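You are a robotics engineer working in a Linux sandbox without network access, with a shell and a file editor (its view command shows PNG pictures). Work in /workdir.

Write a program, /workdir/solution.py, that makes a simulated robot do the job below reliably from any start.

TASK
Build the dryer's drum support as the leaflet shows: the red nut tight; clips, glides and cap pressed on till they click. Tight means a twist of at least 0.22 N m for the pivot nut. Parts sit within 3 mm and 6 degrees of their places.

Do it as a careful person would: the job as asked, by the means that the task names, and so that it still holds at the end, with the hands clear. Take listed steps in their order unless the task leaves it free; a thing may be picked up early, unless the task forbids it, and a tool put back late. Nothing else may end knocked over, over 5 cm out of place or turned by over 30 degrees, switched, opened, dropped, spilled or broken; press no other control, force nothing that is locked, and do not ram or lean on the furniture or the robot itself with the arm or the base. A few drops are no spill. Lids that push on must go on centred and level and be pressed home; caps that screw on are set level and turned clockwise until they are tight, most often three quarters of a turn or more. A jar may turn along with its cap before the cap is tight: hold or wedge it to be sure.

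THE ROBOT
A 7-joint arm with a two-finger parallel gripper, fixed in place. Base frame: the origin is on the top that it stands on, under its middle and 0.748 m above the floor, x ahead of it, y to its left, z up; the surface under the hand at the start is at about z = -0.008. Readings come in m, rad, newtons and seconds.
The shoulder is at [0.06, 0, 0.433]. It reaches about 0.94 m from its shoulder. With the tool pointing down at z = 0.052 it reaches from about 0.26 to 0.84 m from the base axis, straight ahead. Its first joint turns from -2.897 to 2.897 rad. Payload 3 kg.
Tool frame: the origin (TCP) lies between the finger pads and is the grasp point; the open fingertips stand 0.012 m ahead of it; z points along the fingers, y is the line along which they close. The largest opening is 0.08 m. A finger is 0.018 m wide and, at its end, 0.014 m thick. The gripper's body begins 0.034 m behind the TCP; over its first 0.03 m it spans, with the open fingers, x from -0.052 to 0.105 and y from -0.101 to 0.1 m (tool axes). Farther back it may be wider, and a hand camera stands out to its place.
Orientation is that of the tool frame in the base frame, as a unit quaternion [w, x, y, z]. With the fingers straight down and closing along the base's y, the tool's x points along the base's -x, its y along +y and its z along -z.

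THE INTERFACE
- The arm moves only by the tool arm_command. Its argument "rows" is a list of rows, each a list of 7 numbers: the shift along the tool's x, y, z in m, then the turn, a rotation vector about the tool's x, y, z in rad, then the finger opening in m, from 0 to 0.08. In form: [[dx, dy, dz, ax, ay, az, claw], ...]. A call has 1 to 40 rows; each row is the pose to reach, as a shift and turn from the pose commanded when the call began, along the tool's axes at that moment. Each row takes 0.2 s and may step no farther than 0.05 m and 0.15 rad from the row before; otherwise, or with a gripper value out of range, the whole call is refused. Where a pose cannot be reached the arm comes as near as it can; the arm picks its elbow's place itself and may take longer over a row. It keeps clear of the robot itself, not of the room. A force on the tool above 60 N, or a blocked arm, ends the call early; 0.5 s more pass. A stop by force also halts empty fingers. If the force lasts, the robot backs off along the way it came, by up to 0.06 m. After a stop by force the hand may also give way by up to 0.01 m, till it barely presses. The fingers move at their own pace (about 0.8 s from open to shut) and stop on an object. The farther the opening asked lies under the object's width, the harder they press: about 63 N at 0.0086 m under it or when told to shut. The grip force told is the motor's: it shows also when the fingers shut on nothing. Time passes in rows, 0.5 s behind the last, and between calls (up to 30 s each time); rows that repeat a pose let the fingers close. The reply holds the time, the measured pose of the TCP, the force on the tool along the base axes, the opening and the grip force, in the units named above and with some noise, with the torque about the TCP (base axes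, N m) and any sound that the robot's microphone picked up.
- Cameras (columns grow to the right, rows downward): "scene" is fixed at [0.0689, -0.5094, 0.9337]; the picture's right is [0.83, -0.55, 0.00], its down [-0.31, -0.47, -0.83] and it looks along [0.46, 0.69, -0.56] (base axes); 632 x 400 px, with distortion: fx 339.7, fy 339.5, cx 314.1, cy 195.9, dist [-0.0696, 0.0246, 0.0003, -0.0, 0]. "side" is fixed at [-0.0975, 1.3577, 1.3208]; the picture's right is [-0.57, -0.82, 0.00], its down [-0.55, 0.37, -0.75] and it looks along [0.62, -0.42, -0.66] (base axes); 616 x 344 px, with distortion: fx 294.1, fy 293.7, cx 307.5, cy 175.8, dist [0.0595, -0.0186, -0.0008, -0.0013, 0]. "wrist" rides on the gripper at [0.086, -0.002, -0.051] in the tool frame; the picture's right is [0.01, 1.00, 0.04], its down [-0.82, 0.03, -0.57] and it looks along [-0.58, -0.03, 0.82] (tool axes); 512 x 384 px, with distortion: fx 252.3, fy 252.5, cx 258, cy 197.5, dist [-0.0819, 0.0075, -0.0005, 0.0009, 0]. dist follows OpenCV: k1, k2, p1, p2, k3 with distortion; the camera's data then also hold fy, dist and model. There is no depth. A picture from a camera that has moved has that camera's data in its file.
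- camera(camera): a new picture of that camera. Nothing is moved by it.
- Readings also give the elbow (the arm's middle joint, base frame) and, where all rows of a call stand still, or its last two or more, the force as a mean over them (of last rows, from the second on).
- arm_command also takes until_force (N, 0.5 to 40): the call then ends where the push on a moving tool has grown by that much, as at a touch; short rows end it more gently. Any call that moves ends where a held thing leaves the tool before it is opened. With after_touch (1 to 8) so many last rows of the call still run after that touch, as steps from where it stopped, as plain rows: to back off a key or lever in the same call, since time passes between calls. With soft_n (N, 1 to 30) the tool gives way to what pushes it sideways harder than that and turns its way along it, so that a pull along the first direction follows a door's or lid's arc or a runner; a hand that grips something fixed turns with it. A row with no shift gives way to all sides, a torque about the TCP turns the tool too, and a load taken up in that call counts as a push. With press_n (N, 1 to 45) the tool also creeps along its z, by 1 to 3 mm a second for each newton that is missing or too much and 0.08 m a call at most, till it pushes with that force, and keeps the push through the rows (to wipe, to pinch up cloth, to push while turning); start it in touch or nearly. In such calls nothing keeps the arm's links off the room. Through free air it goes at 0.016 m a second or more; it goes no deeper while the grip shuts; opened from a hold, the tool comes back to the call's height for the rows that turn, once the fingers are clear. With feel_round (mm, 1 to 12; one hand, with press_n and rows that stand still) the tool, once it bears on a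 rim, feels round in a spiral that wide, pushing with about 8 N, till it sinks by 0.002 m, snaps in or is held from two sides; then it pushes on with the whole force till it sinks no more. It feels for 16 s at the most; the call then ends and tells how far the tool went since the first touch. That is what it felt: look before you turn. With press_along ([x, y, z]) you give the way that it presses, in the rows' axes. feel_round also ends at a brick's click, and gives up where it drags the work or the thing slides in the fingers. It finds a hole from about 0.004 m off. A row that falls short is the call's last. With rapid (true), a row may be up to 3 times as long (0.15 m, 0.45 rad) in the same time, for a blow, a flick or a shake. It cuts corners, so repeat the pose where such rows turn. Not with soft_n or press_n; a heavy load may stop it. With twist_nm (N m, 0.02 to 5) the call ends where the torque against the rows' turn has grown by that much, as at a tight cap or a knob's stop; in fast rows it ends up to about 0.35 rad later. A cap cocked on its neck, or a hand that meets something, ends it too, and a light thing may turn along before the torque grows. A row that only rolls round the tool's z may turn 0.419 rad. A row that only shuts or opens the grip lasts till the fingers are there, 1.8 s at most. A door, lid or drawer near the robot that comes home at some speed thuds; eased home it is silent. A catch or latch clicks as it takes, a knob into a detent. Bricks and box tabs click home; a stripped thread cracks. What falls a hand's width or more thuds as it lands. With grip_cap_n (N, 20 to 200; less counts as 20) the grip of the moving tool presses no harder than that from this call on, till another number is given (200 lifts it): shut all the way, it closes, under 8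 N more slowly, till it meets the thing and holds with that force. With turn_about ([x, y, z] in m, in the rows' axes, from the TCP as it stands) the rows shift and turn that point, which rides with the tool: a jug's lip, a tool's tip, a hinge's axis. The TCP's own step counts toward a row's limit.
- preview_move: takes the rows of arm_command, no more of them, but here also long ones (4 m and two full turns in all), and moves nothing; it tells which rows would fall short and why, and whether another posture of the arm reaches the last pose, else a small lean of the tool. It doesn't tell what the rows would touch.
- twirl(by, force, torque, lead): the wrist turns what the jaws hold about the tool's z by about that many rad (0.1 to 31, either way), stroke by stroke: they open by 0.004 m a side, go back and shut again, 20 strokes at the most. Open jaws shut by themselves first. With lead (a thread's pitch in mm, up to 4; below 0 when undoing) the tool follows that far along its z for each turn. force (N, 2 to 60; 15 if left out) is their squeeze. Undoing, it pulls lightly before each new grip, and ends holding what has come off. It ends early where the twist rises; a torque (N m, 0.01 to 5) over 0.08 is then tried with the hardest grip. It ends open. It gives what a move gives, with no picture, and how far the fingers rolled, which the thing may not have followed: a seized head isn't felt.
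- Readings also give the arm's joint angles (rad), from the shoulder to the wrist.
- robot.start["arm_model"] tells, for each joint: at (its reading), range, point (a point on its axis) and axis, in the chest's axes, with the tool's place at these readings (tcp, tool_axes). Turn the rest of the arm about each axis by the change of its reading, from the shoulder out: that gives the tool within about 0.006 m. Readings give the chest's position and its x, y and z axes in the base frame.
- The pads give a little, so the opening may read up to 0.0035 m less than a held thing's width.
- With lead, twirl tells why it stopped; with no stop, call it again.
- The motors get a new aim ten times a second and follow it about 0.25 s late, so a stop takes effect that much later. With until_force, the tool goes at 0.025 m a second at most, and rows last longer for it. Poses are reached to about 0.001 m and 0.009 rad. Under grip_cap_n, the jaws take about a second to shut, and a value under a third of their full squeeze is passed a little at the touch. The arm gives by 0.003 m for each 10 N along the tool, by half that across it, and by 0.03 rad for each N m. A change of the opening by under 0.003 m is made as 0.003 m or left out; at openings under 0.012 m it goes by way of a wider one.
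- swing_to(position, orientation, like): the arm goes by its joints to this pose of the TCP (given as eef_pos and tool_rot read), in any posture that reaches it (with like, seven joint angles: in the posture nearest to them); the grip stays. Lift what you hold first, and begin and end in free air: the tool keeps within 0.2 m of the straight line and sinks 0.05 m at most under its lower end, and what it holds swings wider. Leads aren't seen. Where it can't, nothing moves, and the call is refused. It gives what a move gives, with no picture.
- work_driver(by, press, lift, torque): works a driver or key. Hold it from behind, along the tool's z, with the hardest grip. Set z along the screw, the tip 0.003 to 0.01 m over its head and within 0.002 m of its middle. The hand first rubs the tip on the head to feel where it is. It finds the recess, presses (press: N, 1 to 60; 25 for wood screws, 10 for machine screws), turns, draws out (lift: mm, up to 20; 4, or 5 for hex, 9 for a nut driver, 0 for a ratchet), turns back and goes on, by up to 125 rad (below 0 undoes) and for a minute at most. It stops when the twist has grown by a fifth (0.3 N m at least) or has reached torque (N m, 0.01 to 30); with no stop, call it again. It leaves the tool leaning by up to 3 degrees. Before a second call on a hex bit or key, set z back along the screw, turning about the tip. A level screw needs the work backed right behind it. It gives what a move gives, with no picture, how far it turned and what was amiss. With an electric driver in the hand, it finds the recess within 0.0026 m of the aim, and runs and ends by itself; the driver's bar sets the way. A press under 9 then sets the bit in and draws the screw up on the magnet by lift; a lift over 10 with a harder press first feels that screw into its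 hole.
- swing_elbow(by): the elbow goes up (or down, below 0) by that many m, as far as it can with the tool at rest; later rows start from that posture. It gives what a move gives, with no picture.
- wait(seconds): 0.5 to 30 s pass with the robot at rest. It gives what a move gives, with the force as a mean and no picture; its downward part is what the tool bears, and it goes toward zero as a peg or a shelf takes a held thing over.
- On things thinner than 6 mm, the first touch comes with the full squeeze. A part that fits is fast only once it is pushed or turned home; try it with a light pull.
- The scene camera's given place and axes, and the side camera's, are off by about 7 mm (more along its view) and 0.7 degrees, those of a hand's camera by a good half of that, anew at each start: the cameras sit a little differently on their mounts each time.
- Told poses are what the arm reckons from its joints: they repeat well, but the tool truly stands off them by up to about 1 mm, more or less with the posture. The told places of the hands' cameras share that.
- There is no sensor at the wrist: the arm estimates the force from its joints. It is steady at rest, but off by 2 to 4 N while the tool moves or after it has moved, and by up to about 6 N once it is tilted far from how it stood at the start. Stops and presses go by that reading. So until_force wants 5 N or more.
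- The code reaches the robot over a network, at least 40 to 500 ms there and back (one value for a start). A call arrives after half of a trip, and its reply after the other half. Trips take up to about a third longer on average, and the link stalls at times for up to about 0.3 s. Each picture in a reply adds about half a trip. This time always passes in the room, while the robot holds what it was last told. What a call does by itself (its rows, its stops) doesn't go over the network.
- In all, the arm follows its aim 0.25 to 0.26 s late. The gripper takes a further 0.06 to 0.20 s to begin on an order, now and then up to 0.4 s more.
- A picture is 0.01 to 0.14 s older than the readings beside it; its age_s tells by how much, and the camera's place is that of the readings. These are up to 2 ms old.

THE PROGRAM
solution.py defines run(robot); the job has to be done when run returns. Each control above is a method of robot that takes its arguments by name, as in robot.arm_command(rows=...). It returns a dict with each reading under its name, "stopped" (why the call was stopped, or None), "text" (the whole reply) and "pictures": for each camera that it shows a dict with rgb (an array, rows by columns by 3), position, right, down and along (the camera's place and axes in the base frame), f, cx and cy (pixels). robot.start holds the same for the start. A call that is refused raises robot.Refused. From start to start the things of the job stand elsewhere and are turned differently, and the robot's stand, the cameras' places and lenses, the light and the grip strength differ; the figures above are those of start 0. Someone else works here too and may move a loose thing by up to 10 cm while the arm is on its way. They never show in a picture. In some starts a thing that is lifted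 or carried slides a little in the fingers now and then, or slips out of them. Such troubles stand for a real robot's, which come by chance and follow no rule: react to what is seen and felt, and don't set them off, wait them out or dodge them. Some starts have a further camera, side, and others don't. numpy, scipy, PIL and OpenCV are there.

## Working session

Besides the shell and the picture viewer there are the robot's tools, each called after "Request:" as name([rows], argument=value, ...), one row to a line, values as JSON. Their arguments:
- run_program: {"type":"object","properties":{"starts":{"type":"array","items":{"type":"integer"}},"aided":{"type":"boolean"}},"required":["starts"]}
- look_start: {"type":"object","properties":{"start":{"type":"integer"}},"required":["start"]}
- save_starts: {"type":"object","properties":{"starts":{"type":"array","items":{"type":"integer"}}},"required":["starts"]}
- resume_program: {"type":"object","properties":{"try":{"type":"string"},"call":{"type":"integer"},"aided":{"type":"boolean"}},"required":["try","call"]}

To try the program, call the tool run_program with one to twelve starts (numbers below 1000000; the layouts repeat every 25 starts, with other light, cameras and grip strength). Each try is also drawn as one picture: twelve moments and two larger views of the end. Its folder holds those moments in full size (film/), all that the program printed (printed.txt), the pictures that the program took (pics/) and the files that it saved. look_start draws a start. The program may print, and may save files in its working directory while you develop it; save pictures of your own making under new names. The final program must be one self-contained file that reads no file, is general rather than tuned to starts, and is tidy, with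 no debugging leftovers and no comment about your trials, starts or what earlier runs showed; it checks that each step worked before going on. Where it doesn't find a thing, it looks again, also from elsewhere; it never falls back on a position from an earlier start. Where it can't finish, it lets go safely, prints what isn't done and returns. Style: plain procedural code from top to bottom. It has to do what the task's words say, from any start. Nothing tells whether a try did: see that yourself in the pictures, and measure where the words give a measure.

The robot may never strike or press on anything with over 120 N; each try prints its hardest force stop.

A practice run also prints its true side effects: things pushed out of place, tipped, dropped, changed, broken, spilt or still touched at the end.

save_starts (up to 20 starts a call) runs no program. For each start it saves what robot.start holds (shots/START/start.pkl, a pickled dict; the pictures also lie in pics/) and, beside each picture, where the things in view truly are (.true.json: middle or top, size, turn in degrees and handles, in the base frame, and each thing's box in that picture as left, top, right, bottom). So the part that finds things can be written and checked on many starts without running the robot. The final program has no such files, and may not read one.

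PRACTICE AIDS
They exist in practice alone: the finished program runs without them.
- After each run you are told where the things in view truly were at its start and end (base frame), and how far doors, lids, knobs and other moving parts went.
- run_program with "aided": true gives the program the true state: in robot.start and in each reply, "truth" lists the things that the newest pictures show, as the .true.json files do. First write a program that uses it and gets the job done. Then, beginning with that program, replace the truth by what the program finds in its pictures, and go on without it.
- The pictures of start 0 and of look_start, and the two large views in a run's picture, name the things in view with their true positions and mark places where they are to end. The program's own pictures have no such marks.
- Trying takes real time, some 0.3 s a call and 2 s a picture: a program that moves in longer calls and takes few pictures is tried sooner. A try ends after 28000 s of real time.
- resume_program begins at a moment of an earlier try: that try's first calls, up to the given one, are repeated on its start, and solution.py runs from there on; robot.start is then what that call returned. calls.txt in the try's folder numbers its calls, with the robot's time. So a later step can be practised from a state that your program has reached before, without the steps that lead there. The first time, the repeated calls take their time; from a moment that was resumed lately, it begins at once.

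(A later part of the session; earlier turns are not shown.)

```bash
cd /workdir && cat src/00_head.py src/10_arm.py
```

```text
"""Builds the dryer's drum support.

The wrist camera surveys the table and fits edge models of the board, the
bracket, the leaflet, the basket and the loose parts. The parts are then put on
in the leaflet's order; each is looked at closely before it is taken, in the
fingers, and in its place. Lengths are in m, angles in rad, poses are 4 x 4.
"""
from itertools import product
from types import SimpleNamespace as Record

import cv2
import numpy as np
from scipy.spatial import ConvexHull
from scipy.spatial.transform import Rotation

MM = 0.001
X, Y, Z = np.eye(3)
inv = np.linalg.inv
norm = np.linalg.norm


class Setback(Exception):
    """A step did not work; the text says what was seen or felt."""


def others(things, without):
    return [thing for thing in things if not any(thing is other for other in without)]


# ---------------------------------------------------------------- geometry

def turned(vector):
    """The pose that turns by a rotation vector."""
    pose = np.eye(4)
    pose[:3, :3] = cv2.Rodrigues(np.asarray(vector, float))[0]
    return pose


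def shifted(vector):
    pose = np.eye(4)
    pose[:3, 3] = vector
    return pose


def placed(pose, position):
    """The same orientation at another position."""
    pose = pose.copy()
    pose[:3, 3] = position
    return pose


def carry(pose, points):
    """Points of a frame, as seen from outside it."""
    return np.asarray(points, float) @ pose[:3, :3].T + pose[:3, 3]


def turn_of(pose):
    return Rotation.from_matrix(pose[..., :3, :3]).as_rotvec()


def unit(vectors):
    return vectors / np.maximum(norm(vectors, axis=-1, keepdims=True), 1e-12)


def angle_between(a, b):
    return float(np.arccos(np.clip(unit(a) @ unit(b), -1, 1)))


def heading(vector):
    return float(np.arctan2(vector[1], vector[0]))


def pointing_down(yaw, lean=0.0):
    """A tool orientation with the camera's side toward yaw; a lean over 0 raises the camera."""
    return turned(Z * yaw) @ turned(X * np.pi) @ turned(Y * lean)


def box_points(low, high, spacing):
    """Points on the faces of a box."""
    axes = [np.linspace(a, b, int(np.ceil((b - a) / spacing)) + 1) for a, b in zip(low, high)]
    points = np.array(list(product(*axes)))
    return points[(np.isclose(points, low) | np.isclose(points, high)).any(axis=1)]


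def block(pose, low, high, rounding=0.0):
    """An obstacle: a box in a frame, with its upright edges rounded."""
    low, high = np.asarray(low, float), np.asarray(high, float)
    return Record(pose=pose @ shifted((low + high) / 2), half=(high - low) / 2, rounding=rounding)


def distance_to(obstacle, points):
    local = np.abs((points - obstacle.pose[:3, 3]) @ obstacle.pose[:3, :3]) - obstacle.half
    x, y, z = local[..., 0] + obstacle.rounding, local[..., 1] + obstacle.rounding, local[..., 2]
    side = np.hypot(np.maximum(x, 0), np.maximum(y, 0)) + np.minimum(np.maximum(x, y), 0) - obstacle.rounding
    return np.hypot(np.maximum(side, 0), np.maximum(z, 0)) + np.minimum(np.maximum(side, z), 0)


def clearance(obstacles, points, radii=0.0, enough=0.04):
    """For each set of points (or balls) the least distance to an obstacle, up to `enough`."""
    least = np.full(len(points), enough)
    middles = points.mean(axis=1)
    spans = (norm(points - middles[:, None], axis=2) + radii).max(axis=1)
    for obstacle in obstacles:
        near = distance_to(obstacle, middles) - spans < least
        if near.any():
            least[near] = np.minimum(least[near], (distance_to(obstacle, points[near]) - radii).min(axis=1))
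    return least
# ---------------------------------------------------------------- the arm

OPEN = 0.08


def read_arm(start):
    model, chest = start["arm_model"], np.array(start["chest position"])
    tool = shifted(chest + model["tcp"])
    tool[:3, :3] = Rotation.from_matrix(np.array(model["tool_axes"]).T).as_matrix()
    low, high = np.array(model["range"]).T
    return Record(at=np.array(model["at"]), points=chest + model["point"], axes=unit(np.array(model["axis"])),
                  tool=tool, low=low + 0.02, high=high - 0.02, shoulder=chest + model["point"][0])


def forward(arm, joints):
    """Tool poses, joint points and joint axes for rows of joint angles."""
    frame = np.tile(np.eye(4), (len(joints), 1, 1))
    points, axes = [], []
    for angle, point, axis in zip((joints - arm.at).T, arm.points, arm.axes):
        points.append(frame[:, :3, :3] @ point + frame[:, :3, 3])
        axes.append(frame[:, :3, :3] @ axis)
        step = np.tile(np.eye(4), (len(joints), 1, 1))
        step[:, :3, :3] = Rotation.from_rotvec(angle[:, None] * axis).as_matrix()
        step[:, :3, 3] = point - step[:, :3, :3] @ point
        frame = frame @ step
    return frame @ arm.tool, np.stack(points, axis=1), np.stack(axes, axis=1)


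def solve_joints(arm, poses, seeds, rounds=40):
    """Joint angles near the seeds for the tool poses, and which of them reach."""
    joints = np.clip(seeds, arm.low, arm.high)
    todo = np.arange(len(joints))
    for _ in range(rounds):
        tools, points, axes = forward(arm, joints[todo])
        error = np.hstack([poses[todo, :3, 3] - tools[:, :3, 3],
                           0.3 * turn_of(poses[todo, :3, :3] @ tools[:, :3, :3].transpose(0, 2, 1))])
        columns = np.concatenate([np.cross(axes, tools[:, None, :3, 3] - points), 0.3 * axes], axis=2)
        off = norm(error, axis=1) > 0.2 * MM
        todo, error, columns = todo[off], error[off], columns[off]
        if not len(todo):
            break
        damping = (1e-5 + 0.03 * norm(error, axis=1))[:, None, None] * np.eye(6)
        for _ in range(2):
            step = (columns @ np.linalg.solve(columns.transpose(0, 2, 1) @ columns + damping, error[..., None]))[..., 0]
            columns[(joints[todo] <= arm.low) & (step < 0) | (joints[todo] >= arm.high) & (step > 0)] = 0
        step /= np.maximum(1, np.abs(step).max(axis=1, keepdims=True) / 0.4)
        joints[todo] = np.clip(joints[todo] + step, arm.low, arm.high)
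    return joints, ~np.isin(np.arange(len(joints)), todo)


def postures(arm, poses):
    """Postures that reach the poses, with the forearm rolled in several ways: (index of the pose, joints)."""
    seeds = []
    for pose, roll in product(poses, (0.0, 1.2, -1.2, 2.4, -2.4)):
        out = pose[:3, 3] - 0.2 * pose[:3, 2] - arm.shoulder
        far = np.clip((norm(out[:2]) - 0.3) / 0.45, 0, 1)
        middle = (arm.low[6] + arm.high[6]) / 2
        last = (heading(out) - heading(pose[:3, 1]) + np.pi / 2 - roll - middle + np.pi) % (2 * np.pi) - np.pi + middle
        seeds.append([heading(out), 0.2 + 0.7 * far, 0, 2.7 - 1.2 * far, roll, 0.4 * np.cos(roll), last])
    index = np.repeat(np.arange(len(poses)), len(seeds) // len(poses))
    joints, reached = solve_joints(arm, poses[index], np.array(seeds))
    return index[reached], joints[reached]


def strain(arm, joints):
    """How awkward postures are: near a joint's end, stretched out or twisted."""
    room = np.minimum(joints - arm.low, arm.high - joints)
    return ((np.maximum(0, 1 - room / 0.2) ** 2).sum(axis=1) + 2 * np.maximum(0, 0.95 - joints[:, 3])
            + 0.25 * np.abs(joints[:, 4]) + 0.2 * np.abs(joints[:, 2]))


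def hand_points(mount):
    """Points on the gripper's body, the box on its back and the camera."""
    body = box_points((-0.032, -0.103, -0.105), (0.032, 0.103, -0.034), 0.013)
    body[:, 0] *= np.interp(body[:, 2], (-0.09, -0.034), (1, 0.66))
    back = box_points((-0.053, -0.017, -0.085), (-0.025, 0.017, -0.036), 0.012)
    camera = carry(mount, box_points((-0.016, -0.016, -0.031), (0.016, 0.016, 0.001), 0.011))
    palm = box_points((-0.016, -0.096, -0.034), (0.016, 0.096, -0.034), 0.009)
    stalk = np.linspace((0.03, 0, -0.08), mount[:3, 3], 7)
    return np.vstack([body, palm, back, camera, stalk])


FINGER_POINTS = np.vstack([box_points((-0.009, 0, -0.006), (0.009, 0.014, 0.012), 0.005),
                           box_points((-0.010, 0.012, -0.034), (0.010, 0.026, -0.02), 0.01)])


def finger_points(gap):
    finger = FINGER_POINTS + Y * gap / 2
    return np.vstack([finger, finger * (1, -1, 1)])


def swept(poses, points):
    return points @ poses[:, :3, :3].transpose(0, 2, 1) + poses[:, None, :3, 3]


def link_clearance(job, obstacles, joints):
    """Clearance of the forearm and wrist, taken as balls."""
    tools, points, axes = forward(job.arm, joints)
    wrist, forearm, across = points[:, 4], axes[:, 4], axes[:, 5]
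    balls = [(wrist - back * forearm + out * across, radius) for back, out, radius in (
        (0, 0, 0.06), (0, 0.075, 0.058), (0.09, 0.07, 0.045), (0.18, 0.02, 0.07), (0.28, 0, 0.07), (0.38, 0, 0.09))]
    balls += [(tools[:, :3, 3] - back * tools[:, :3, 2], 0.055) for back in (0.13, 0.19, 0.25)]
    return clearance(obstacles, np.stack([ball[0] for ball in balls], axis=1), np.array([ball[1] for ball in balls]))


def tool_clearance(job, obstacles, tools):
    """Clearance of the hand with its fingers as they stand and with what it holds."""
    tips = finger_points(job.gap)
    if job.held:
        tips = np.vstack([tips, carry(job.in_hand, job.held.shape.points[::5] * job.held.size)])
    return np.minimum(clearance(obstacles, swept(tools, job.hand)), clearance(obstacles, swept(tools, tips)))


def arm_clearance(job, obstacles, joints):
    return np.minimum(tool_clearance(job, obstacles, forward(job.arm, joints)[0]),
                      link_clearance(job, obstacles, joints))


def blocks_of(thing):
    return [block(thing.pose @ frame, low * thing.size, high * thing.size, rounding * thing.size[0])
            for frame, low, high, rounding in thing.shape.blocks]


def obstacles_of(job, without=(), unseen=0.0):
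    """The table, with room for unseen things, and all that is known to stand on it but for what is in the hand."""
    table = block(np.eye(4), (-2, -2, -1), (2, 2, job.table + unseen))
    return sum(map(blocks_of, others(job.things, [job.held, *without])), [table])


def note(job, reply):
    """Keeps the readings of a reply."""
    w, x, y, z = reply["tool_rot"]
    job.tool = shifted(reply["eef_pos"])
    job.tool[:3, :3] = Rotation.from_quat([x, y, z, w]).as_matrix()
    job.joints = np.array(reply["joint angles"])
    job.gap = reply["finger_gap"]
    job.clicked |= any(sound in str(reply.get("heard")) for sound in ("snap", "click"))
    return reply


def move(job, *goals, step=0.02, grip=None, rest=0, **options):
    """Takes the tool along straight lines through the goals, by `step` a row, then rests for some rows."""
    if grip is not None:
        job.grip = float(np.clip(grip, 0, OPEN))
    rows, last = [], np.zeros(6)
    for goal in goals:
        change = inv(job.tool) @ goal
        row = np.concatenate([change[:3, 3], turn_of(change)])
        count = int(max(norm((row - last)[:3]) / step, norm((row - last)[3:]) / 0.1)) + 1
        rows += list(np.linspace(last, row, count + 1)[1:])
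        last = row
    rows = [row.tolist() + [job.grip] for row in rows + [last] * rest]
    return note(job, job.robot.arm_command(rows=rows, **options))


def way_is_free(job, obstacles, way):
    """Whether swings through these postures keep clear; close to its ends a way may be as tight as they are."""
    legs = [np.linspace(a, b, int(np.abs(b - a).max() / 0.03) + 6) for a, b in zip(way, way[1:])]
    tracks = [forward(job.arm, leg)[0][:, :3, 3] for leg in legs]
    for track in tracks:
        if (track[:, 2].min() < min(track[0, 2], track[-1, 2]) - 0.035
                or norm(track - np.linspace(track[0], track[-1], len(track)), axis=1).max() > 0.16):
            return False
    free = arm_clearance(job, obstacles, np.vstack(legs))
    gone = np.concatenate([[0], np.cumsum(norm(np.diff(np.vstack(tracks), axis=0), axis=1))])
    wanted = np.minimum(min(free[0] - MM, 0.008) + 0.12 * gone, min(free[-1] - MM, 0.008) + 0.12 * (gone[-1] - gone))
    return bool((free >= np.minimum(wanted, 0.018)).all())


def raised(job, joints, height):
    """A like posture with the tool higher and nearer to the middle of the arm's reach."""
    tool = forward(job.arm, joints[None])[0][0]
    out = (tool[:3, 3] - job.arm.shoulder) * (1, 1, 0)
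    shift = Z * height + unit(out) * np.clip(np.clip(norm(out), 0.35, 0.7) - norm(out), -height, height) / 2
    return solve_joints(job.arm, (shifted(shift) @ tool)[None], joints[None])[0][0]


def ways(job, goal):
    """Ways to a posture, the plain ones first."""
    start = job.joints
    yield [start, goal]
    for height in (0.05, 0.1, 0.18, 0.3):
        for share in (0.5, 0.0, 1.0):
            yield [start, raised(job, start + share * (goal - start), height), goal]
        first, last = raised(job, start, height), raised(job, goal, height)
        yield [start, first, last, goal]
        yield [start, first, raised(job, (first + last) / 2, height), last, goal]


def swing_once(job, joints, tool):
    """One swing; tells whether the robot took it."""
    x, y, z, w = Rotation.from_matrix(tool[:3, :3]).as_quat().tolist()
    try:
        reply = job.robot.swing_to(position=tool[:3, 3].tolist(), orientation=[w, x, y, z], like=joints.tolist())
    except job.robot.Refused:
        return False
    if note(job, reply)["stopped"]:
        raise Setback(f"a swing was stopped: {reply['stopped']}")
    return True


def swing_in_pieces(job, joints, tool):
    between = np.linspace(job.joints, joints, int(np.abs(joints - job.joints).max() / 0.25) + 3)[1:-1]
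    return all(swing_once(job, *piece) for piece in zip([*between, joints], [*forward(job.arm, between)[0], tool]))


def swing(job, joints, tool, tries=3):
    """Swings to a posture on a free way; tells whether it got there."""
    obstacles = obstacles_of(job, unseen=job.unseen)
    way = next((way for way in ways(job, joints) if way_is_free(job, obstacles, way)), None)
    if way is None:
        return False
    poses, job.way_back = list(forward(job.arm, np.array(way))[0][1:-1]) + [tool], None
    for like, pose in zip(way[1:], poses):
        if not (swing_once(job, like, pose) or swing_in_pieces(job, like, pose)):
            # Rows can still get the arm out of a posture from which it will not swing.
            some = (like - job.joints) * 0.7 / max(0.7, np.abs(like - job.joints).max())
            move(job, *forward(job.arm, np.linspace(job.joints, job.joints + some, 5)[1:])[0], step=0.03)
            return tries > 1 and swing(job, joints, tool, tries - 1)
    return True


def go_to_best(job, tools, costs, margin=0.015):
    """Swings to the best of these tool poses that is free and in reach; tells whether there was one."""
    tools, costs, obstacles = np.array(tools), np.array(costs), obstacles_of(job, unseen=job.unseen)
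    free = tool_clearance(job, obstacles, tools) > margin
    if not free.any():
        return False
    tools, costs = tools[free], costs[free]
    index, joints = postures(job.arm, tools)
    if not len(index):
        return False
    costs = costs[index] + strain(job.arm, joints) + 0.1 * np.abs(joints - job.joints).max(axis=1)
    free = link_clearance(job, obstacles, joints) > margin
    order = [k for k in np.argsort(costs) if free[k]]
    return any(swing(job, joints[k], tools[index[k]]) for k in order[:24:3])
```

```bash
cd /workdir && cat src/55_parts.py src/58_survey.py
```

```text
# ---------------------------------------------------------------- finding the loose parts

COLOURS = {"idler arm": "orange", "roller": "black", "clip": "blue", "spacer": "yellow", "nut": "red", "washer": "red",
           "pulley": "grey", "glide": "grey", "cap": "black"}
LOOKS_LIKE = {"nut": "washer", "washer": "nut"}
CELL = 1.5 * MM
UPRIGHT, INVERTED, ON_SIDE, ON_END = np.eye(4), turned(X * np.pi), turned(X * np.pi / 2), turned(-Y * np.pi / 2)

# The faces that a part can lie on, each with the turn after which it looks the same again.
FACES = {
    "glide": [(UPRIGHT, np.pi), (INVERTED, np.pi), (ON_SIDE, 2 * np.pi), (ON_END, 2 * np.pi)],
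    "spacer": [(UPRIGHT, 0), (ON_SIDE, np.pi)],
    "roller": [(UPRIGHT, 0), (INVERTED, 0), (ON_SIDE, 2 * np.pi)],
    "washer": [(UPRIGHT, 0), (ON_SIDE, np.pi)],
    "clip": [(UPRIGHT, 2 * np.pi / 3), (ON_END, np.pi)],
    "idler arm": [(UPRIGHT, 2 * np.pi), (ON_SIDE, 2 * np.pi), (inv(ON_SIDE), 2 * np.pi)],
    "nut": [(UPRIGHT, 0), (INVERTED, 0), (ON_SIDE, 2 * np.pi)],
    "pulley": [(UPRIGHT, 0), (ON_SIDE, np.pi)],
    "cap": [(UPRIGHT, 0), (INVERTED, 0), (ON_SIDE, 2 * np.pi)],
}


def ground(job, points):
    """The height of the table, the board or the bracket's plate under the points."""
    height = np.full(points.shape[:-1], job.table)
    for thing in (job.board, job.bracket):
        corner = thing.shape.blocks[0][2] * thing.size
        local = carry(inv(thing.pose), points)
        local[..., 2] = corner[2]
        height = np.where((np.abs(local) <= corner).all(axis=-1), carry(thing.pose, local)[..., 2], height)
    return height


def heights_of(job, thing):
    """How high the thing's edge points stand over the ground."""
    points = carry(thing.pose, thing.shape.points * thing.size)
    return points[:, 2] - ground(job, points)


def laid(job, kind, turn, spot):
    """A part with this orientation, lowered onto the ground at a spot."""
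    part = new_thing(kind, turn, job.scale)
    part.pose = shifted(spot - middle_of(part)) @ part.pose
    part.pose = shifted(-Z * heights_of(job, part).min()) @ part.pose
    return part


def board_edge(job, point):
    """How far a point lies outside the board's nearest edge, and the way out."""
    local = carry(inv(job.board.pose), point)[:2]
    outside = np.abs(local) - board_half(job)[:2]
    axis = np.argmax(outside)
    return outside[axis], job.board.pose[:3, axis] * np.sign(local[axis])


def make_plan(job, views, colours, frame, half_x, half_y):
    """A grid a little over the ground, with the edges and colours that the views show there, the near ones most."""
    grid = flat_grid(frame, half_x, half_y, CELL)
    grid[..., 2] = cv2.blur(ground(job, grid), (7, 7)) + 0.015
    coarse, layers, total = grid[2::5, 2::5], np.zeros((8 + len(colours), *grid.shape[:2]), np.float32), 3
    for view in views:
        eye = camera_pose(job, view)[:3, 3]
        pixels = np.vstack([project(job, view, strip) for strip in np.array_split(grid, 8)])
        hidden = np.any([hidden_by(thing, coarse.reshape(-1, 3), eye) for thing in job.things], axis=0)
        shown = 1 - cv2.resize(hidden.reshape(coarse.shape[:2]).astype(np.float32), grid.shape[1::-1])
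        weight = shown * inside(view, pixels) * sample(open_field(job, view), pixels) / norm(grid - eye, axis=2) ** 3
        edges = edge_maps(Record(rgb=sample(view.rgb, pixels), maps={}), 2)
        for layer, image in zip(layers, [*edges, *(sample(tint(job, view, name), pixels) for name in colours)]):
            layer += image * weight / FULL
        total = total + weight
    layers /= total
    return Record(grid=grid, edges=layers[:8], tints=dict(zip(colours, layers[8:])))


def outlines(plan, length, width):
    """For each of eight directions, how well edges close round each point at this length and width."""
    def both_sides(k, distance):
        step = np.rint(circle(distance / 2 / CELL, count=16)[k, ::-1]).astype(int)
        blurred = cv2.GaussianBlur(plan.edges[k], (0, 0), 1)
        return np.roll(blurred, step, axis=(0, 1)) * np.roll(blurred, -step, axis=(0, 1))

    return np.array([np.sqrt(both_sides(k, length) * both_sides((k + 4) % 8, width)) for k in range(8)])


def spots_of(job, kind, plan):
    """The free places where the plan shows something of this kind's colour and size, the likeliest first."""
    length, width = np.ptp(SHAPES[kind].corners, axis=0)[:2] * job.scale
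    colour = plan.tints[COLOURS[kind]]
    value = cv2.GaussianBlur(colour, (0, 0), 0.3 * width / CELL)
    if kind == "glide":
        value *= outlines(plan, length - MM, width - MM).max(axis=0)
    elif kind in ("roller", "pulley"):
        value *= outlines(plan, length, width).mean(axis=0) + 0.3 * outlines(plan, length, 0.02).max(axis=0)
    else:
        value = np.maximum(0, value - cv2.GaussianBlur(colour, (0, 0), 0.7 * width / CELL))
    value = cv2.GaussianBlur(value, (0, 0), 0.3 * length / CELL if kind == "idler arm" else 1)
    peaks = (value == cv2.dilate(value, np.ones((int(width / CELL) | 1,) * 2))) & (value > 0.015)
    return plan.grid[peaks][np.argsort(-value[peaks])]


def is_taken(job, spot):
    """Whether a spot lies in or right by something that is known already."""
    low = [thing for thing in job.things if thing.kind in ("board", "bracket", "stick")]
    return any(distance_to(obstacle, spot - Z * 0.008) < 0.004 for obstacle in obstacles_of(job, low)[1:])


def is_blank(job, kind, spot):
    """Whether a closer look has shown that no part of this kind lies at a spot."""
    return any(kind == sought and norm((spot - where)[:2]) < 0.015 for sought, where in job.blanks)


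def views_of(job, spot, views, count):
    """The views that show a spot best."""
    good, covers = [], [thing for thing in job.things if norm(middle_of(thing) - spot) > MM]
    for view in views:
        eye = camera_pose(job, view)[:3, 3]
        around = spot + level(circle(0.015, count=8), 0)
        shown = plan_view(job, view, open_field(job, view), around[None])[1].mean()
        if shown > 0.5 and not any(hidden_by(thing, spot[None], eye)[0] for thing in covers):
            good.append((norm(eye - spot) / shown, view))
    return [view for _, view in sorted(good, key=lambda pair: pair[0])[:count]]


def guesses_at(job, kind, spot, leaning):
    """Groups of ways in which a part may lie at a spot, each with its tilt and its lift by a stick.

    A part may be tilted over the board's edge or, if `leaning`, in any direction.
    """
    radius = SHAPES[kind].radius * job.scale
    outside, outward = board_edge(job, spot)
    ways_to_lie = [(spot, 0.0, outward)]
    if -0.014 < outside < radius + 0.008:
        tilts = [np.arcsin(min(share * board_half(job)[2] / radius, 0.65)) for share in (0, 0.55, 0.9)]
        ways_to_lie = [(spot + outward * (radius + 0.02), tilt, outward) for tilt in tilts]
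        ways_to_lie += [(spot - outward * 0.02, 0.0, outward)] * int(outside < 0.012)
    if leaning:
        tilts = (0.35, 0.8) if kind == "washer" else (0.35,)
        ways_to_lie += [(spot, tilt, downhill) for tilt, downhill in product(tilts, level(circle(1, count=6), 0))]
    for (face, period), (place, tilt, downhill), lift in product(FACES[kind], ways_to_lie, (0, STICK * MM)):
        if not lift or kind == "washer" and face is UPRIGHT and not tilt:
            yaws = np.linspace(0, period, int(period * radius / 0.004) + 1, endpoint=False)
            tilted = turned(np.cross(Z, downhill) * tilt)
            group = [laid(job, kind, tilted @ turned(Z * yaw) @ face, place) for yaw in yaws]
            for guess in group:
                guess.pose = shifted(spot - place + Z * lift) @ guess.pose
            yield group, tilt, lift


def resting(thing, tilt, turn, slide, rise, normal=Z):
    """The freedom of a thing that rests with any of its faces against a plane."""
    up = (normal @ thing.pose[:3, :3]) ** 2
    return np.concatenate([tilt + up * (turn - tilt), slide + up * (rise - slide), np.zeros(4)]) + 1e-7


def colour_match(job, part, views):
    """How much more the part's outline holds of its colour than the fringe round it."""
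    values = []
    for view in views:
        outline = outline_of(job, view, [part])
        core = cv2.erode(outline, np.ones((3, 3), np.uint8))
        fringe = cv2.dilate(outline, np.ones((7, 7), np.uint8)) - cv2.dilate(outline, np.ones((3, 3), np.uint8))
        colour = tint(job, view, COLOURS[part.kind])
        within, around = (cv2.mean(colour, mask & open_field(job, view))[0] / FULL for mask in (core, fringe))
        values.append(within * (1.6 if part.kind == "roller" else 1) - around * (COLOURS[part.kind] in HUES))
    return min(1.0, np.mean(values) / 0.7)


def plausibility(job, part, views):
    """From 0 to 1, whether a part has its colour and is not sunk into the ground."""
    return (0.4 + 0.6 * colour_match(job, part, views)) * ramp(np.percentile(heights_of(job, part), 10), -0.009, -0.003)


def likeness(job, part, views):
    return edge_match(job, part, views, job.things) * plausibility(job, part, views)


def part_at(job, kind, spot, views, leaning=False):
    """The part of this kind that best explains the views at a spot, with its score and its lead over other faces."""
    found = []
    shifts = flat_shifts(0.008 + 0.2 * SHAPES[kind].radius, 2 * MM)
    for group, tilt, lift in guesses_at(job, kind, spot, leaning):
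        for guess in best_of(group, search(job, group, views[:2], shifts, 2), 2):
            free = resting(guess, 0.1, 0.1, 0.004, 0.0015) if tilt else resting(guess, 0.005, 0.1, 0.004, 0.0005)
            fit(job, [guess], views, [free], (5, 3, 2, 1.5), job.things)
            afloat = ramp(abs(heights_of(job, guess).min() - lift), 1.2 * MM, 5 * MM)
            guess.weight = (evidence(job, guess, views, job.things) * plausibility(job, guess, views)
                            * (1 - 0.08 * (tilt > 0) - 0.25 * afloat)) + 1e-9
            found.append(guess)
    best = max(found, key=lambda guess: guess.weight)
    rivals = [guess.weight for guess in found if abs(guess.pose[2, 2] - best.pose[2, 2]) > 0.6]
    best.score, best.lead = likeness(job, best, views), 1 - max(rivals, default=0) / best.weight
    return best


def note_stick(job, part):
    """A washer that is raised off the board lies on a stick, which runs across the board."""
    if part.kind == "washer" and heights_of(job, part).min() > STICK * MM / 2:
        stick = new_thing("stick", placed(job.board.pose, part.pose[:3, 3] - Z * STICK * MM))
        if all(norm(middle_of(thing) - middle_of(stick)) > 0.025 for thing in job.things if thing.kind == "stick"):
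            job.things.append(stick)


def loose_parts(job, kind=None):
    return [thing for thing in others(job.things, [job.held])
            if thing.kind in COLOURS and not thing.seat and kind in (None, thing.kind)]


def missing_kinds(job):
    """The kinds of the parts whose whereabouts are not known, each as often as it is missing."""
    known = [thing.kind for thing in job.things]
    return [kind for kind, places, _, _ in STEPS for _ in range(len(places) - known.count(kind))]


def find_parts(job, kinds, views, frame, half_x, half_y, leaning=False):
    """Takes note of the parts that the views show in an area; `kinds` names each as often as it is sought."""
    plan = make_plan(job, views, sorted({COLOURS[kind] for kind in kinds}), frame, half_x, half_y)
    parts = []
    for kind in [kind for kind in COLOURS if kind in kinds]:
        found = []
        for spot in [spot for spot in spots_of(job, kind, plan)[:30] if not is_taken(job, spot)][:8]:
            near = views_of(job, spot, views, 3)
            if near and sum(part.score > 0.68 for part in found) < kinds.count(kind):
                part = part_at(job, kind, spot, near, leaning and len(found) < 3)
                if kind not in LOOKS_LIKE or part.score > part_at(job, LOOKS_LIKE[kind], spot, near).score:
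                    twins = [other for other in found if norm(middle_of(other) - middle_of(part)) < 0.015]
                    found = others(found, twins) + [max(twins + [part], key=lambda twin: twin.score)]
        found = [part for part in found if part.score > 0.45 and not is_taken(job, middle_of(part) + Z * 0.008)
                 and not is_blank(job, kind, middle_of(part))]
        found = best_of(found, [part.score for part in found], kinds.count(kind))
        job.things += found
        parts += found
    return parts
# ---------------------------------------------------------------- looking round

BOARD_FREEDOM = freedom(0, 0.03, 0.01, 0.01, (0.03, 0.03, 0))
MOUNT_FREEDOM = freedom(0.007, 0.007, 0.004, 0.004)


def looks(job, aims):
    """The pictures of those aims of look_at that the arm can take."""
    return [view for view in (look_at(job, *aim) for aim in aims) if view]


def looks_over(job, places, distance, slant=0.0):
    """Pictures of places on and round the board, beginning at the nearer end of the list."""
    points = carry(job.board.pose, level(np.array(places), 0))
    if norm(points[-1] - job.tool[:3, 3]) < norm(points[0] - job.tool[:3, 3]):
        points = points[::-1]
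    return looks(job, [(point, distance, slant) for point in points])


def looks_at_bracket(job):
    middle = middle_of(job.bracket)
    return looks(job, [(middle, 0.28, 0.45, heading(-middle) + side) for side in (-1.5, 0, 1.5)])


def overview(job):
    """Finds the board and the leaflet from high up."""
    views = [make_view(job, picture, name == "wrist") for name, picture in job.robot.start["pictures"].items()]
    move(job, shifted(Z * max(0.0, 0.42 - job.tool[2, 3])) @ job.tool, step=0.04)
    job.unseen = 0.28
    board = rough_board(job, views)
    aims = [board.pose[:3, 3]] if board else []
    views = []
    for aim in aims + [np.array([0.45, y, 0]) for y in (0, 0.35, -0.35)]:
        views += looks(job, [(aim, 0.6, 0, heading(-aim), 0.3)])
        job.board = rough_board(job, views)
        if job.board and np.abs(job.board.size - 1).max() < 0.15:
            break
    else:
        raise Setback("the board was not found")
    job.things.append(job.board)
    across = job.board.pose[:3, 1]
    views += looks(job, [(carry(job.board.pose, (0, 0.25 * side, 0.08)), 0.5, 0.7, heading(-side * across))
                         for side in (1, -1)])
    job.leaflet = find_leaflet(job, views)
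    job.things.append(job.leaflet)
    if carry(inv(job.board.pose), job.leaflet.pose[:3, 3])[1] < 0:
        job.board.pose = job.board.pose @ turned(Z * np.pi)
    return views


def survey(job):
    """Finds all that stands on the table, and with it the table's height, the parts' size and the camera's mount."""
    far = overview(job)
    job.unseen = 0.125
    near = looks_over(job, [(-0.4, 0.1), (-0.22, -0.04), (0, 0.06), (0.2, -0.06), (0.34, 0.02)], 0.33)
    job.white = np.median([brightest(view) for view in near], axis=0)
    fit(job, [job.board], far + near, [BOARD_FREEDOM], (10, 8, 6, 4), job.things, MOUNT_FREEDOM)
    job.table = job.board.pose[2, 3]
    job.bracket = find_bracket(job, far[:1] + near)
    job.things.append(job.bracket)
    near += looks_at_bracket(job)
    fit(job, [job.board, job.bracket], far + near, [BOARD_FREEDOM, freedom(0.03, 0.03, 0.005, 0.005, grow=0.02)],
        (6, 4, 3, 2, 2, 1.5), job.things, MOUNT_FREEDOM)
    job.table, job.scale, job.hand = job.board.pose[2, 3], job.bracket.size[0], hand_points(job.mount)
    job.leaflet.pose[2, 3] = job.table
    fit(job, [job.leaflet], far + near, [freedom(0, 0.05, 0.01)], (6, 4, 3, 2))
    job.basket = find_basket(job, far + near)
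    job.things.append(job.basket)
    far.clear()
    for part in find_parts(job, missing_kinds(job), near, job.board.pose, 0.52, 0.38):
        note_stick(job, part)
    job.unseen = 0.035


def take_stock(job, spot, distance=0.33, slant=0.0):
    """Looks over the surroundings of a spot, and finds anew what has been moved there; gives the views."""
    views = looks(job, [(spot, distance, slant)])
    for view in views:
        for thing in (job.leaflet, job.basket, job.bracket):
            if seems_moved(job, thing, view):
                print("   moved?", thing.kind, round(edge_match(job, thing, [view], job.things), 2))  #dev
                find_again(job, thing, views + looks(job, [(middle_of(thing), 0.42, 0.4, heading(-thing.pose[:3, 1]))]))
        gone = [part for part in loose_parts(job)
                if views_of(job, middle_of(part), views, 1) and likeness(job, part, views) < 0.3]
        job.things = others(job.things, gone)
        if missing_kinds(job):
            print("   gone", [part.kind for part in gone], "missing", missing_kinds(job), "@", job.robot.n)  #dev
            find_parts(job, missing_kinds(job), views, shifted(spot), 0.2, 0.2, leaning=slant > 0)
    return views


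def look_closely(job, part, views):
    """Looks at a part from several sides till it is clear how it lies; None if it is not there."""
    side, first = None, middle_of(part)
    for count in (1, 2, 3):
        spot = middle_of(part)
        views = looks(job, [(spot, 0.12 + part.shape.radius, 0.75 * (count != 2), side)]) + views
        job.things = others(job.things, [part])
        part = part_at(job, part.kind, spot, views, count > 1) if views else part
        closely(job, part, spot, views)  #dev
        if not views or part.score < 0.18 + 0.1 * count:
            job.blanks.append((part.kind, first))
            return None
        job.things.append(part)
        if part.score > (0.6 if count > 1 or part.kind == "glide" else 0.72) and part.lead > 0.16 / count:
            break
        side = heading(job.tool[:3, 0]) + np.pi / 2 * (count - 1)
    note_stick(job, part)
    return part


def seek(job, kind):
    """Finds a loose part of a kind: where one was last seen, else all over the table."""
    places = carry(job.board.pose, level(list(product((-0.39, -0.13, 0.13, 0.39), (-0.27, -0.04, 0.19))), 0))
    for distance, slant in ((0.33, 0.0), (0.24, 0.6)):
        spots, job.blanks = list(places), []
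        while spots and len(job.blanks) < 8:
            known = job.last_seen or [middle_of(part) for part in loose_parts(job, kind)]
            spot = min(known or spots, key=lambda spot: norm(spot - job.tool[:3, 3]))
            spots, job.last_seen = others(spots, [spot]), []
            views = take_stock(job, spot, distance, slant)
            part = min(loose_parts(job, kind), key=lambda part: norm(middle_of(part) - spot), default=None)
            if part and norm(middle_of(part) - spot) < 0.2:
                spot, part = middle_of(part), look_closely(job, part, views_of(job, middle_of(part), views, 1))
                if part:
                    return part
                job.last_seen = [spot]
    raise Setback(f"the {kind} was not found")
```

```bash
cd /workdir && cat src/60_plan.py src/70_handle.py
```

```text
# ---------------------------------------------------------------- planning grips

def turns_about_z(count):
    return np.array([turned(Z * 2 * np.pi * k / count) for k in range(count)])


def hold(point, width, side=0.0, spare=4, cost=0.0):
    """Where a part can be held, in mm: the point between the pads, and how much less deep will also do."""
    return Record(point=np.array(point) * MM, width=width * MM, side=side, spare=spare, cost=cost)


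ALIKE = {kind: turns_about_z({"glide": 2, "clip": 3, "idler arm": 1}.get(kind, 24)) for kind in COLOURS}
HOLDS = {
    "glide": [hold((0, 0, 9), 16, spare=6), hold((0, 0, 9), 32, np.pi / 2, spare=6, cost=0.4)],
    "spacer": [hold((0, 0, 8), 22, spare=6)],
    "roller": [hold((0, 0, 26), 26), hold((0, 0, 10), 74, cost=3)],
    "washer": [hold((0, 0, 3.8), 28)],
    "clip": [hold((3.3, 0, 7.5), 27, side) for side in (np.pi / 2, -np.pi / 2)],
    "idler arm": [hold((x, 0, 7.5), 28, side, cost=abs(x + 5) / 25 + (side == 0))
                  for x in (-5, 14, -25) for side in (np.pi, 0)]
    + [hold((ARM_AXLE, 0, 26), 10, side, spare=0, cost=5) for side in np.arange(12) * np.pi / 6],
    "nut": [hold((0, 0, 11), 30, spare=6)],
    "pulley": [hold((0, 0, 13), 52, spare=6)],
    "cap": [hold((0, 0, 8.5), 20, spare=6)],
}
PAD = 0.006
APPROACH = 0.055
DETOUR = 4.0
LET_DROP = {"spacer": 0.018}


def orientations(kind):
    """Holds with the hand's lean, roll and skew against the part, the squarest first."""
    skews = (0,) if len(ALIKE[kind]) > 3 else (0, 0.25, -0.25, 0.45, -0.45)
    rolls = (0, 0.13, -0.13, 0.26, -0.26, 0.4, -0.4)
    choices = [Record(hold=at, lean=step * np.pi / 36, roll=roll, skew=skew, square=not (roll or skew),
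                      cost=at.cost + 0.22 * abs(step) + 0.4 * max(0, abs(step) - 22) + 8 * (abs(roll) + abs(skew)))
               for at, step, roll, skew in product(HOLDS[kind], range(-36, 36), rolls, skews)]
    return sorted(choices, key=lambda choice: choice.cost + DETOUR * (not choice.square))


def grip_access(job, part, choice, obstacles):
    """The best way to take a part with this orientation of the hand, or None."""
    at, width = choice.hold, choice.hold.width * job.scale
    square, askew = (shifted(at.point * part.size) @ pointing_down(at.side + skew) @ turned(X * roll)
                     @ turned(Y * choice.lean) for roll, skew in ((0, 0), (choice.roll, choice.skew)))
    frames = part.pose @ ALIKE[part.kind] @ askew
    frames = frames[(frames[:, 2, 2] < -0.55) & (np.abs(frames[:, 2, 1]) < 0.42)]
    if not len(frames):
        return None
    # A leaning finger best takes the part with its lower corner.
    up = unit(frames[:, 2, :3].mean(axis=0) * (1, 0, 1))
    corner = 0.008 * np.clip(up[0] / 0.45, -1, 1)
    asides = [(corner, 0.0)] + [(aside, 1.5) for aside in (-0.005, 0.0, 0.005) if abs(aside - corner) > 0.0025]
    backs = range(0, at.spare + 1, 2)
    shifts = np.array([shifted(X * aside - Z * (PAD + 0.005) + up * (back - 5) * MM)
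                       for (aside, _), back in product(asides, backs)])
    costs = np.array([cost + 0.3 * back + 2.4 * (back * MM > part.shape.height)
                      for (_, cost), back in product(asides, backs)])
    own = blocks_of(new_thing(part.kind, np.eye(4), part.size))
    fits = clearance(own, swept(askew @ shifts, job.hand)) > 2 * MM
    gaps = [gap for gap in sorted({min(OPEN, width + more) for more in (0.016, 0.009, 0.004)}, reverse=True)
            if clearance(own, swept(askew @ shifts[:1], finger_points(gap)))[0] > 0.4 * MM]
    if not gaps or not fits.any():
        return None
    tools = (frames[:, None] @ shifts[fits]).reshape(-1, 4, 4)
    access = best_access(job, tools, tools @ shifted(-Z * APPROACH), gaps, width, obstacles,
                         np.tile(costs[fits], len(frames)))
    if access:
        access.in_hand, access.width = inv(square @ shifts[fits][access.index % fits.sum()]), width
    return access


def tightness(room):
    return 1.5 * (1 - room / 0.015) ** 2 + 6 * ramp(room, 4 * MM, 0)


def best_access(job, tools, starts, gaps, width, obstacles, costs=0.0):
    """The best of these tool poses that the hand can go to in a straight line from its start, or None.

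    The fingers need room at one of the gaps, and on their way from there to the width.
    """
    fingers = np.array([clearance(obstacles, swept(tools, finger_points(gap)), enough=MM) > 0.4 * MM
                        for gap in gaps + [width]])
    stretch = norm(tools[:, :3, 3] - 0.21 * tools[:, :3, 2] - job.arm.shoulder, axis=1)
    room = np.where(fingers[:-1].any(axis=0) & fingers[-1] & (stretch < 0.815), 0.015, 0)
    for share in (0, 0.15, 0.35, 0.65, 1):
        free = room > 0
        if free.any():
            poses = tools[free] + share * (starts[free] - tools[free])
            room[free] = np.minimum(room[free], clearance(obstacles, swept(poses, job.hand), enough=0.015))
    narrower = fingers.argmax(axis=0)
    costs = costs + 0.4 * narrower
    free = np.array([k for k in np.argsort(costs + tightness(room)) if room[k] > 0])
    if not len(free):
        return None
    free = free[np.unique(tools[free, :3, :3].round(3), axis=0, return_index=True)[1]]
    index, joints = postures(job.arm, tools[free])
    if not len(index):
        return None
    index = free[index]
    before, reached = solve_joints(job.arm, starts[index], joints)
    room = np.minimum(room[index], link_clearance(job, obstacles, joints) - 3 * MM)
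    costs = (costs[index] + tightness(room) + np.maximum(strain(job.arm, joints), strain(job.arm, before))
             + 0.05 * np.abs(before - job.joints).max(axis=1))
    for failed in job.failed:
        costs += 1.5 * (np.abs(before - failed).max(axis=1) < 0.2)
    costs[~reached | (room <= 0)] = np.inf
    best = np.argmin(costs)
    if costs[best] == np.inf:
        return None
    return Record(index=index[best], tool=tools[index[best]], start=starts[index[best]], joints=before[best],
                  room=room[best],  #dev
                  cost=costs[best], gap=gaps[narrower[index[best]]])


def base_of(job, seat):
    """The thing that bears a seat's post."""
    arms = [thing for thing in job.things if thing.kind == "idler arm" and thing.seat]
    return arms[0] if arms and seat.kind in ("pulley", "cap") else job.bracket


def seat_pose(job, seat):
    base = base_of(job, seat)
    return base.pose @ placed(turned(Z * seat.yaw), (seat.place - (base.seat.place if base.seat else 0)) * job.scale)


def seat_access(job, part, seat, in_hand, width):
    """The best way to bring a part that is held like this to its place, or None."""
    pose, lowest = seat_pose(job, seat), LET_DROP.get(part.kind, 0.0) + (3.5 * MM if job.held else 0.5 * MM)
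    tools, starts = (pose @ shifted(Z * height) @ ALIKE[part.kind] @ inv(in_hand)
                     for height in (lowest, seat.post * job.scale + 0.02))
    gaps = [min(OPEN, width + more) for more in (0.012, 0.005)]
    access = best_access(job, tools, starts, gaps, gaps[-1], obstacles_of(job, [part]))
    return access if access and access.cost < DETOUR * (2 if job.held else 1) else None


def best_grip(job, part, seat, obstacles):
    """The best way to take a part, if possible such that it can go straight to its place, or None."""
    best = None
    obstacles = [one for one in obstacles if distance_to(one, middle_of(part)) < 0.17 or one.half.max() > 0.1]
    for choice in orientations(part.kind):
        if best and choice.cost + DETOUR * (not choice.square) > best.cost - 0.2:
            break
        access = grip_access(job, part, choice, obstacles)
        if access and (not best or access.cost + choice.cost < best.cost):
            onward = choice.square and seat_access(job, part, seat, access.in_hand, access.width)
            access.why = *np.degrees([choice.lean, choice.roll, choice.skew]).round().astype(int), (carry(access.in_hand, choice.hold.point * job.scale) * 1e3).round(), f"room {access.room * 1e3:.0f}", round(access.cost, 1), onward and round(onward.cost, 1)  #dev
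            access.direct = bool(onward)
            access.cost += choice.cost + (onward.cost if onward else DETOUR)
            best = access if not best or access.cost < best.cost else best
    return best


def plan_taking(job, part, seat):
    """How to take a part; in a nook the hand gives up its margin to the basket and the leaflet."""
    light = [job.basket, job.leaflet]
    for less in (0, 0.004, 0.008):
        walls = [block(one.pose, less - one.half, one.half - less, one.rounding)
                 for thing in light for one in blocks_of(thing)]
        access = best_grip(job, part, seat, obstacles_of(job, [part, *light]) + walls)
        if access:
            return access
    raise Setback(f"there is no room to take the {part.kind}")
# ---------------------------------------------------------------- taking, holding and putting down

def go_to(job, access):
    """Swings to the start of an access, with the fingers at its gap if they are empty."""
    job.tried = access.joints
    if not job.held and abs(job.gap - access.gap) > MM:
        move(job, grip=access.gap, rest=1)
    if not swing(job, access.joints, access.start):
        raise Setback("the arm found no free way")
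    job.way_back = access.start


def check_hold(job):
    """Raises a setback if the fingers no longer hold the part."""
    if job.gap < 0.4 * job.width:
        part, job.held = job.held, None
        job.things, job.last_seen = others(job.things, [part]), [job.tool[:3, 3] * (1, 1, 0) + Z * job.table]
        raise Setback(f"the {part.kind} has slipped out of the fingers")


def take(job, part, access):
    """Grips a part and lifts it."""
    go_to(job, access)
    view, planned = take_view(job), part.pose
    fit(job, [part], [view], [resting(part, 0.005, 0.05, 0.003, 0.0005)], (6, 4, 3, 2, 1.5), job.things)
    keep(job, "pre", view, [part], inv(planned) @ part.pose)  #dev
    if not views_of(job, middle_of(part), [view], 1):
        part.pose = planned
    elif likeness(job, part, [view]) < 0.35:
        raise Setback(f"the {part.kind} is no longer where it was")
    # A part that hardly rises from the ground is taken with the fingertips on the ground, and held lightly.
    thin = heights_of(job, part).max() < 0.006
    tool = part.pose @ inv(planned) @ access.tool
    move(job, tool @ shifted(-Z * 0.035), shifted(-Z * 0.0025 * thin) @ tool, step=0.01, until_force=10)
    tell("at", inv(tool) @ job.tool)  #dev
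    short = carry(inv(job.tool), tool[:3, 3])
    if norm(short) > 0.005:
        raise Setback(f"the hand stopped short of the {part.kind}")
    move(job, grip=0, rest=2, grip_cap_n=20)
    if abs(job.gap + MM - access.width) > 0.005:
        move(job, grip=access.gap, rest=2)
        raise Setback(f"the fingers did not close well on the {part.kind}")
    job.held, job.width, job.in_hand = part, access.width, shifted(short * (1, 0, 1)) @ access.in_hand
    job.first_hold, part.gripped = job.in_hand, True
    move(job, job.tool, shifted(Z * 0.002) @ job.tool @ shifted(-Z * 0.005), access.start, step=0.012,
         grip_cap_n=20 if thin else 200)
    check_hold(job)


def look_in_hand(job, view):
    """Finds how the held part sits in the fingers, also if it has slid or swivelled between them."""
    check_hold(job)
    part, across = job.held, view.tool[:3, 1]
    part.pose = view.tool @ job.in_hand
    fit(job, [part], [view], [resting(part, 0.015, 0.03, 0.0006, 0.0006, across)], (5, 3, 2, 1.5))
    if edge_match(job, part, [view]) < 0.65:
        pads = view.tool @ shifted(Z * PAD)
        swivels = [pads @ turned(Y * angle) @ inv(pads) for angle in np.arange(-6, 7) * 0.09]
        guesses = [new_thing(part.kind, swivel @ view.tool @ job.in_hand, part.size, True) for swivel in swivels]
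        slides = flat_shifts(0.012, MM) @ view.tool[:3, [0, 2, 1]].T
        guesses = best_of(guesses, search(job, guesses, [view], slides, 2), 5)
        for guess in guesses:
            fit(job, [guess], [view], [resting(guess, 0.02, 0.05, 0.002, 0.0006, across)], (5, 4, 3, 2, 1.5))
        best = max(guesses, key=lambda guess: evidence(job, guess, [view]))
        print("   slid?", round(evidence(job, best, [view]) / (evidence(job, part, [view]) + 1e-9), 2))  #dev
        if evidence(job, best, [view]) > 2 * evidence(job, part, [view]):
            part.pose = best.pose
    keep(job, "hand", view, [part], shifted(-Z * PAD) @ inv(view.tool) @ part.pose @ inv(job.in_hand) @ shifted(Z * PAD))  #dev
    job.in_hand = inv(view.tool) @ part.pose
    slip = job.in_hand @ inv(job.first_hold)
    if (edge_match(job, part, [view]) < 0.3 or norm(turn_of(slip)) > 0.45
            or norm(carry(slip, Z * PAD) - Z * PAD) > 0.008):
        raise Setback(f"the {part.kind} does not sit well in the fingers")


def let_go(job, gap, away):
    """Opens the fingers and draws the hand back."""
    part = job.held
    part.pose, part.gripped, job.held = job.tool @ job.in_hand, False, None
    move(job, grip=gap, rest=2)
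    move(job, away)


def free_spots(job, part):
    """Level places within easy reach that have room all round, and how awkward they are."""
    spots = flat_grid(job.board.pose @ shifted(Z * 0.025), 0.45, 0.24, 0.03).reshape(-1, 3)
    spots = spots[[abs(board_edge(job, spot)[0]) > part.shape.radius + 0.025 for spot in spots]]
    obstacles = obstacles_of(job, [job.board])[1:]
    room = clearance(obstacles, spots[:, None] - Z * 0.01, enough=0.15) - part.shape.radius
    above = clearance(obstacles, spots[:, None] + Z * 0.05, enough=0.14)
    out, spots[:, 2] = norm((spots - job.arm.shoulder)[:, :2], axis=1), ground(job, spots)
    costs = (8 * np.maximum(0, np.abs(out - 0.5) - 0.12) + 30 * np.maximum(0, 0.06 - room) + 15 * (0.14 - above)
             + norm(spots - job.tool[:3, 3], axis=1) + (spots[:, 2] <= job.table))
    best = [k for k in np.argsort(costs) if room[k] > 0.02][:24]
    return spots[best], costs[best]


def put_down(job):
    """Sets the held part down at a free spot, as nearly upright as the hand can lean."""
    part, obstacles, gap = job.held, obstacles_of(job), min(OPEN, job.gap + 0.014)
    spots, costs = free_spots(job, part)
    hanging = pointing_down(0) @ job.in_hand
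    axis, angle = unit(np.cross(hanging[:3, 2], Z)), angle_between(hanging[:3, 2], Z)
    if not len(spots):
        raise Setback(f"there is no free spot for the {part.kind}")
    for turn in np.append(np.arange(min(angle, 0.95), 0, -0.05), 0):
        tool = turned(axis * turn) @ pointing_down(0)
        lowest = min(carry(tool @ job.in_hand, part.shape.corners * part.size)[:, 2].min(),
                     carry(tool, finger_points(gap))[:, 2].min() - MM)
        tools = np.vstack([shifted(spot - Z * lowest) @ turns_about_z(12) @ tool for spot in spots])
        access = best_access(job, tools, shifted(Z * APPROACH) @ tools, [gap], gap, obstacles, np.repeat(costs, 12))
        if access and access.cost < costs[0] + 4:
            break
    else:
        raise Setback(f"there is no room to put the {part.kind} down")
    print("   down", np.degrees([angle, turn]).round(), access.tool[:3, 3].round(3), round(access.room, 4))  #dev
    go_to(job, access)
    move(job, access.tool, step=0.01, until_force=7)
    let_go(job, gap, access.start)
    job.last_seen = [middle_of(part)]
```

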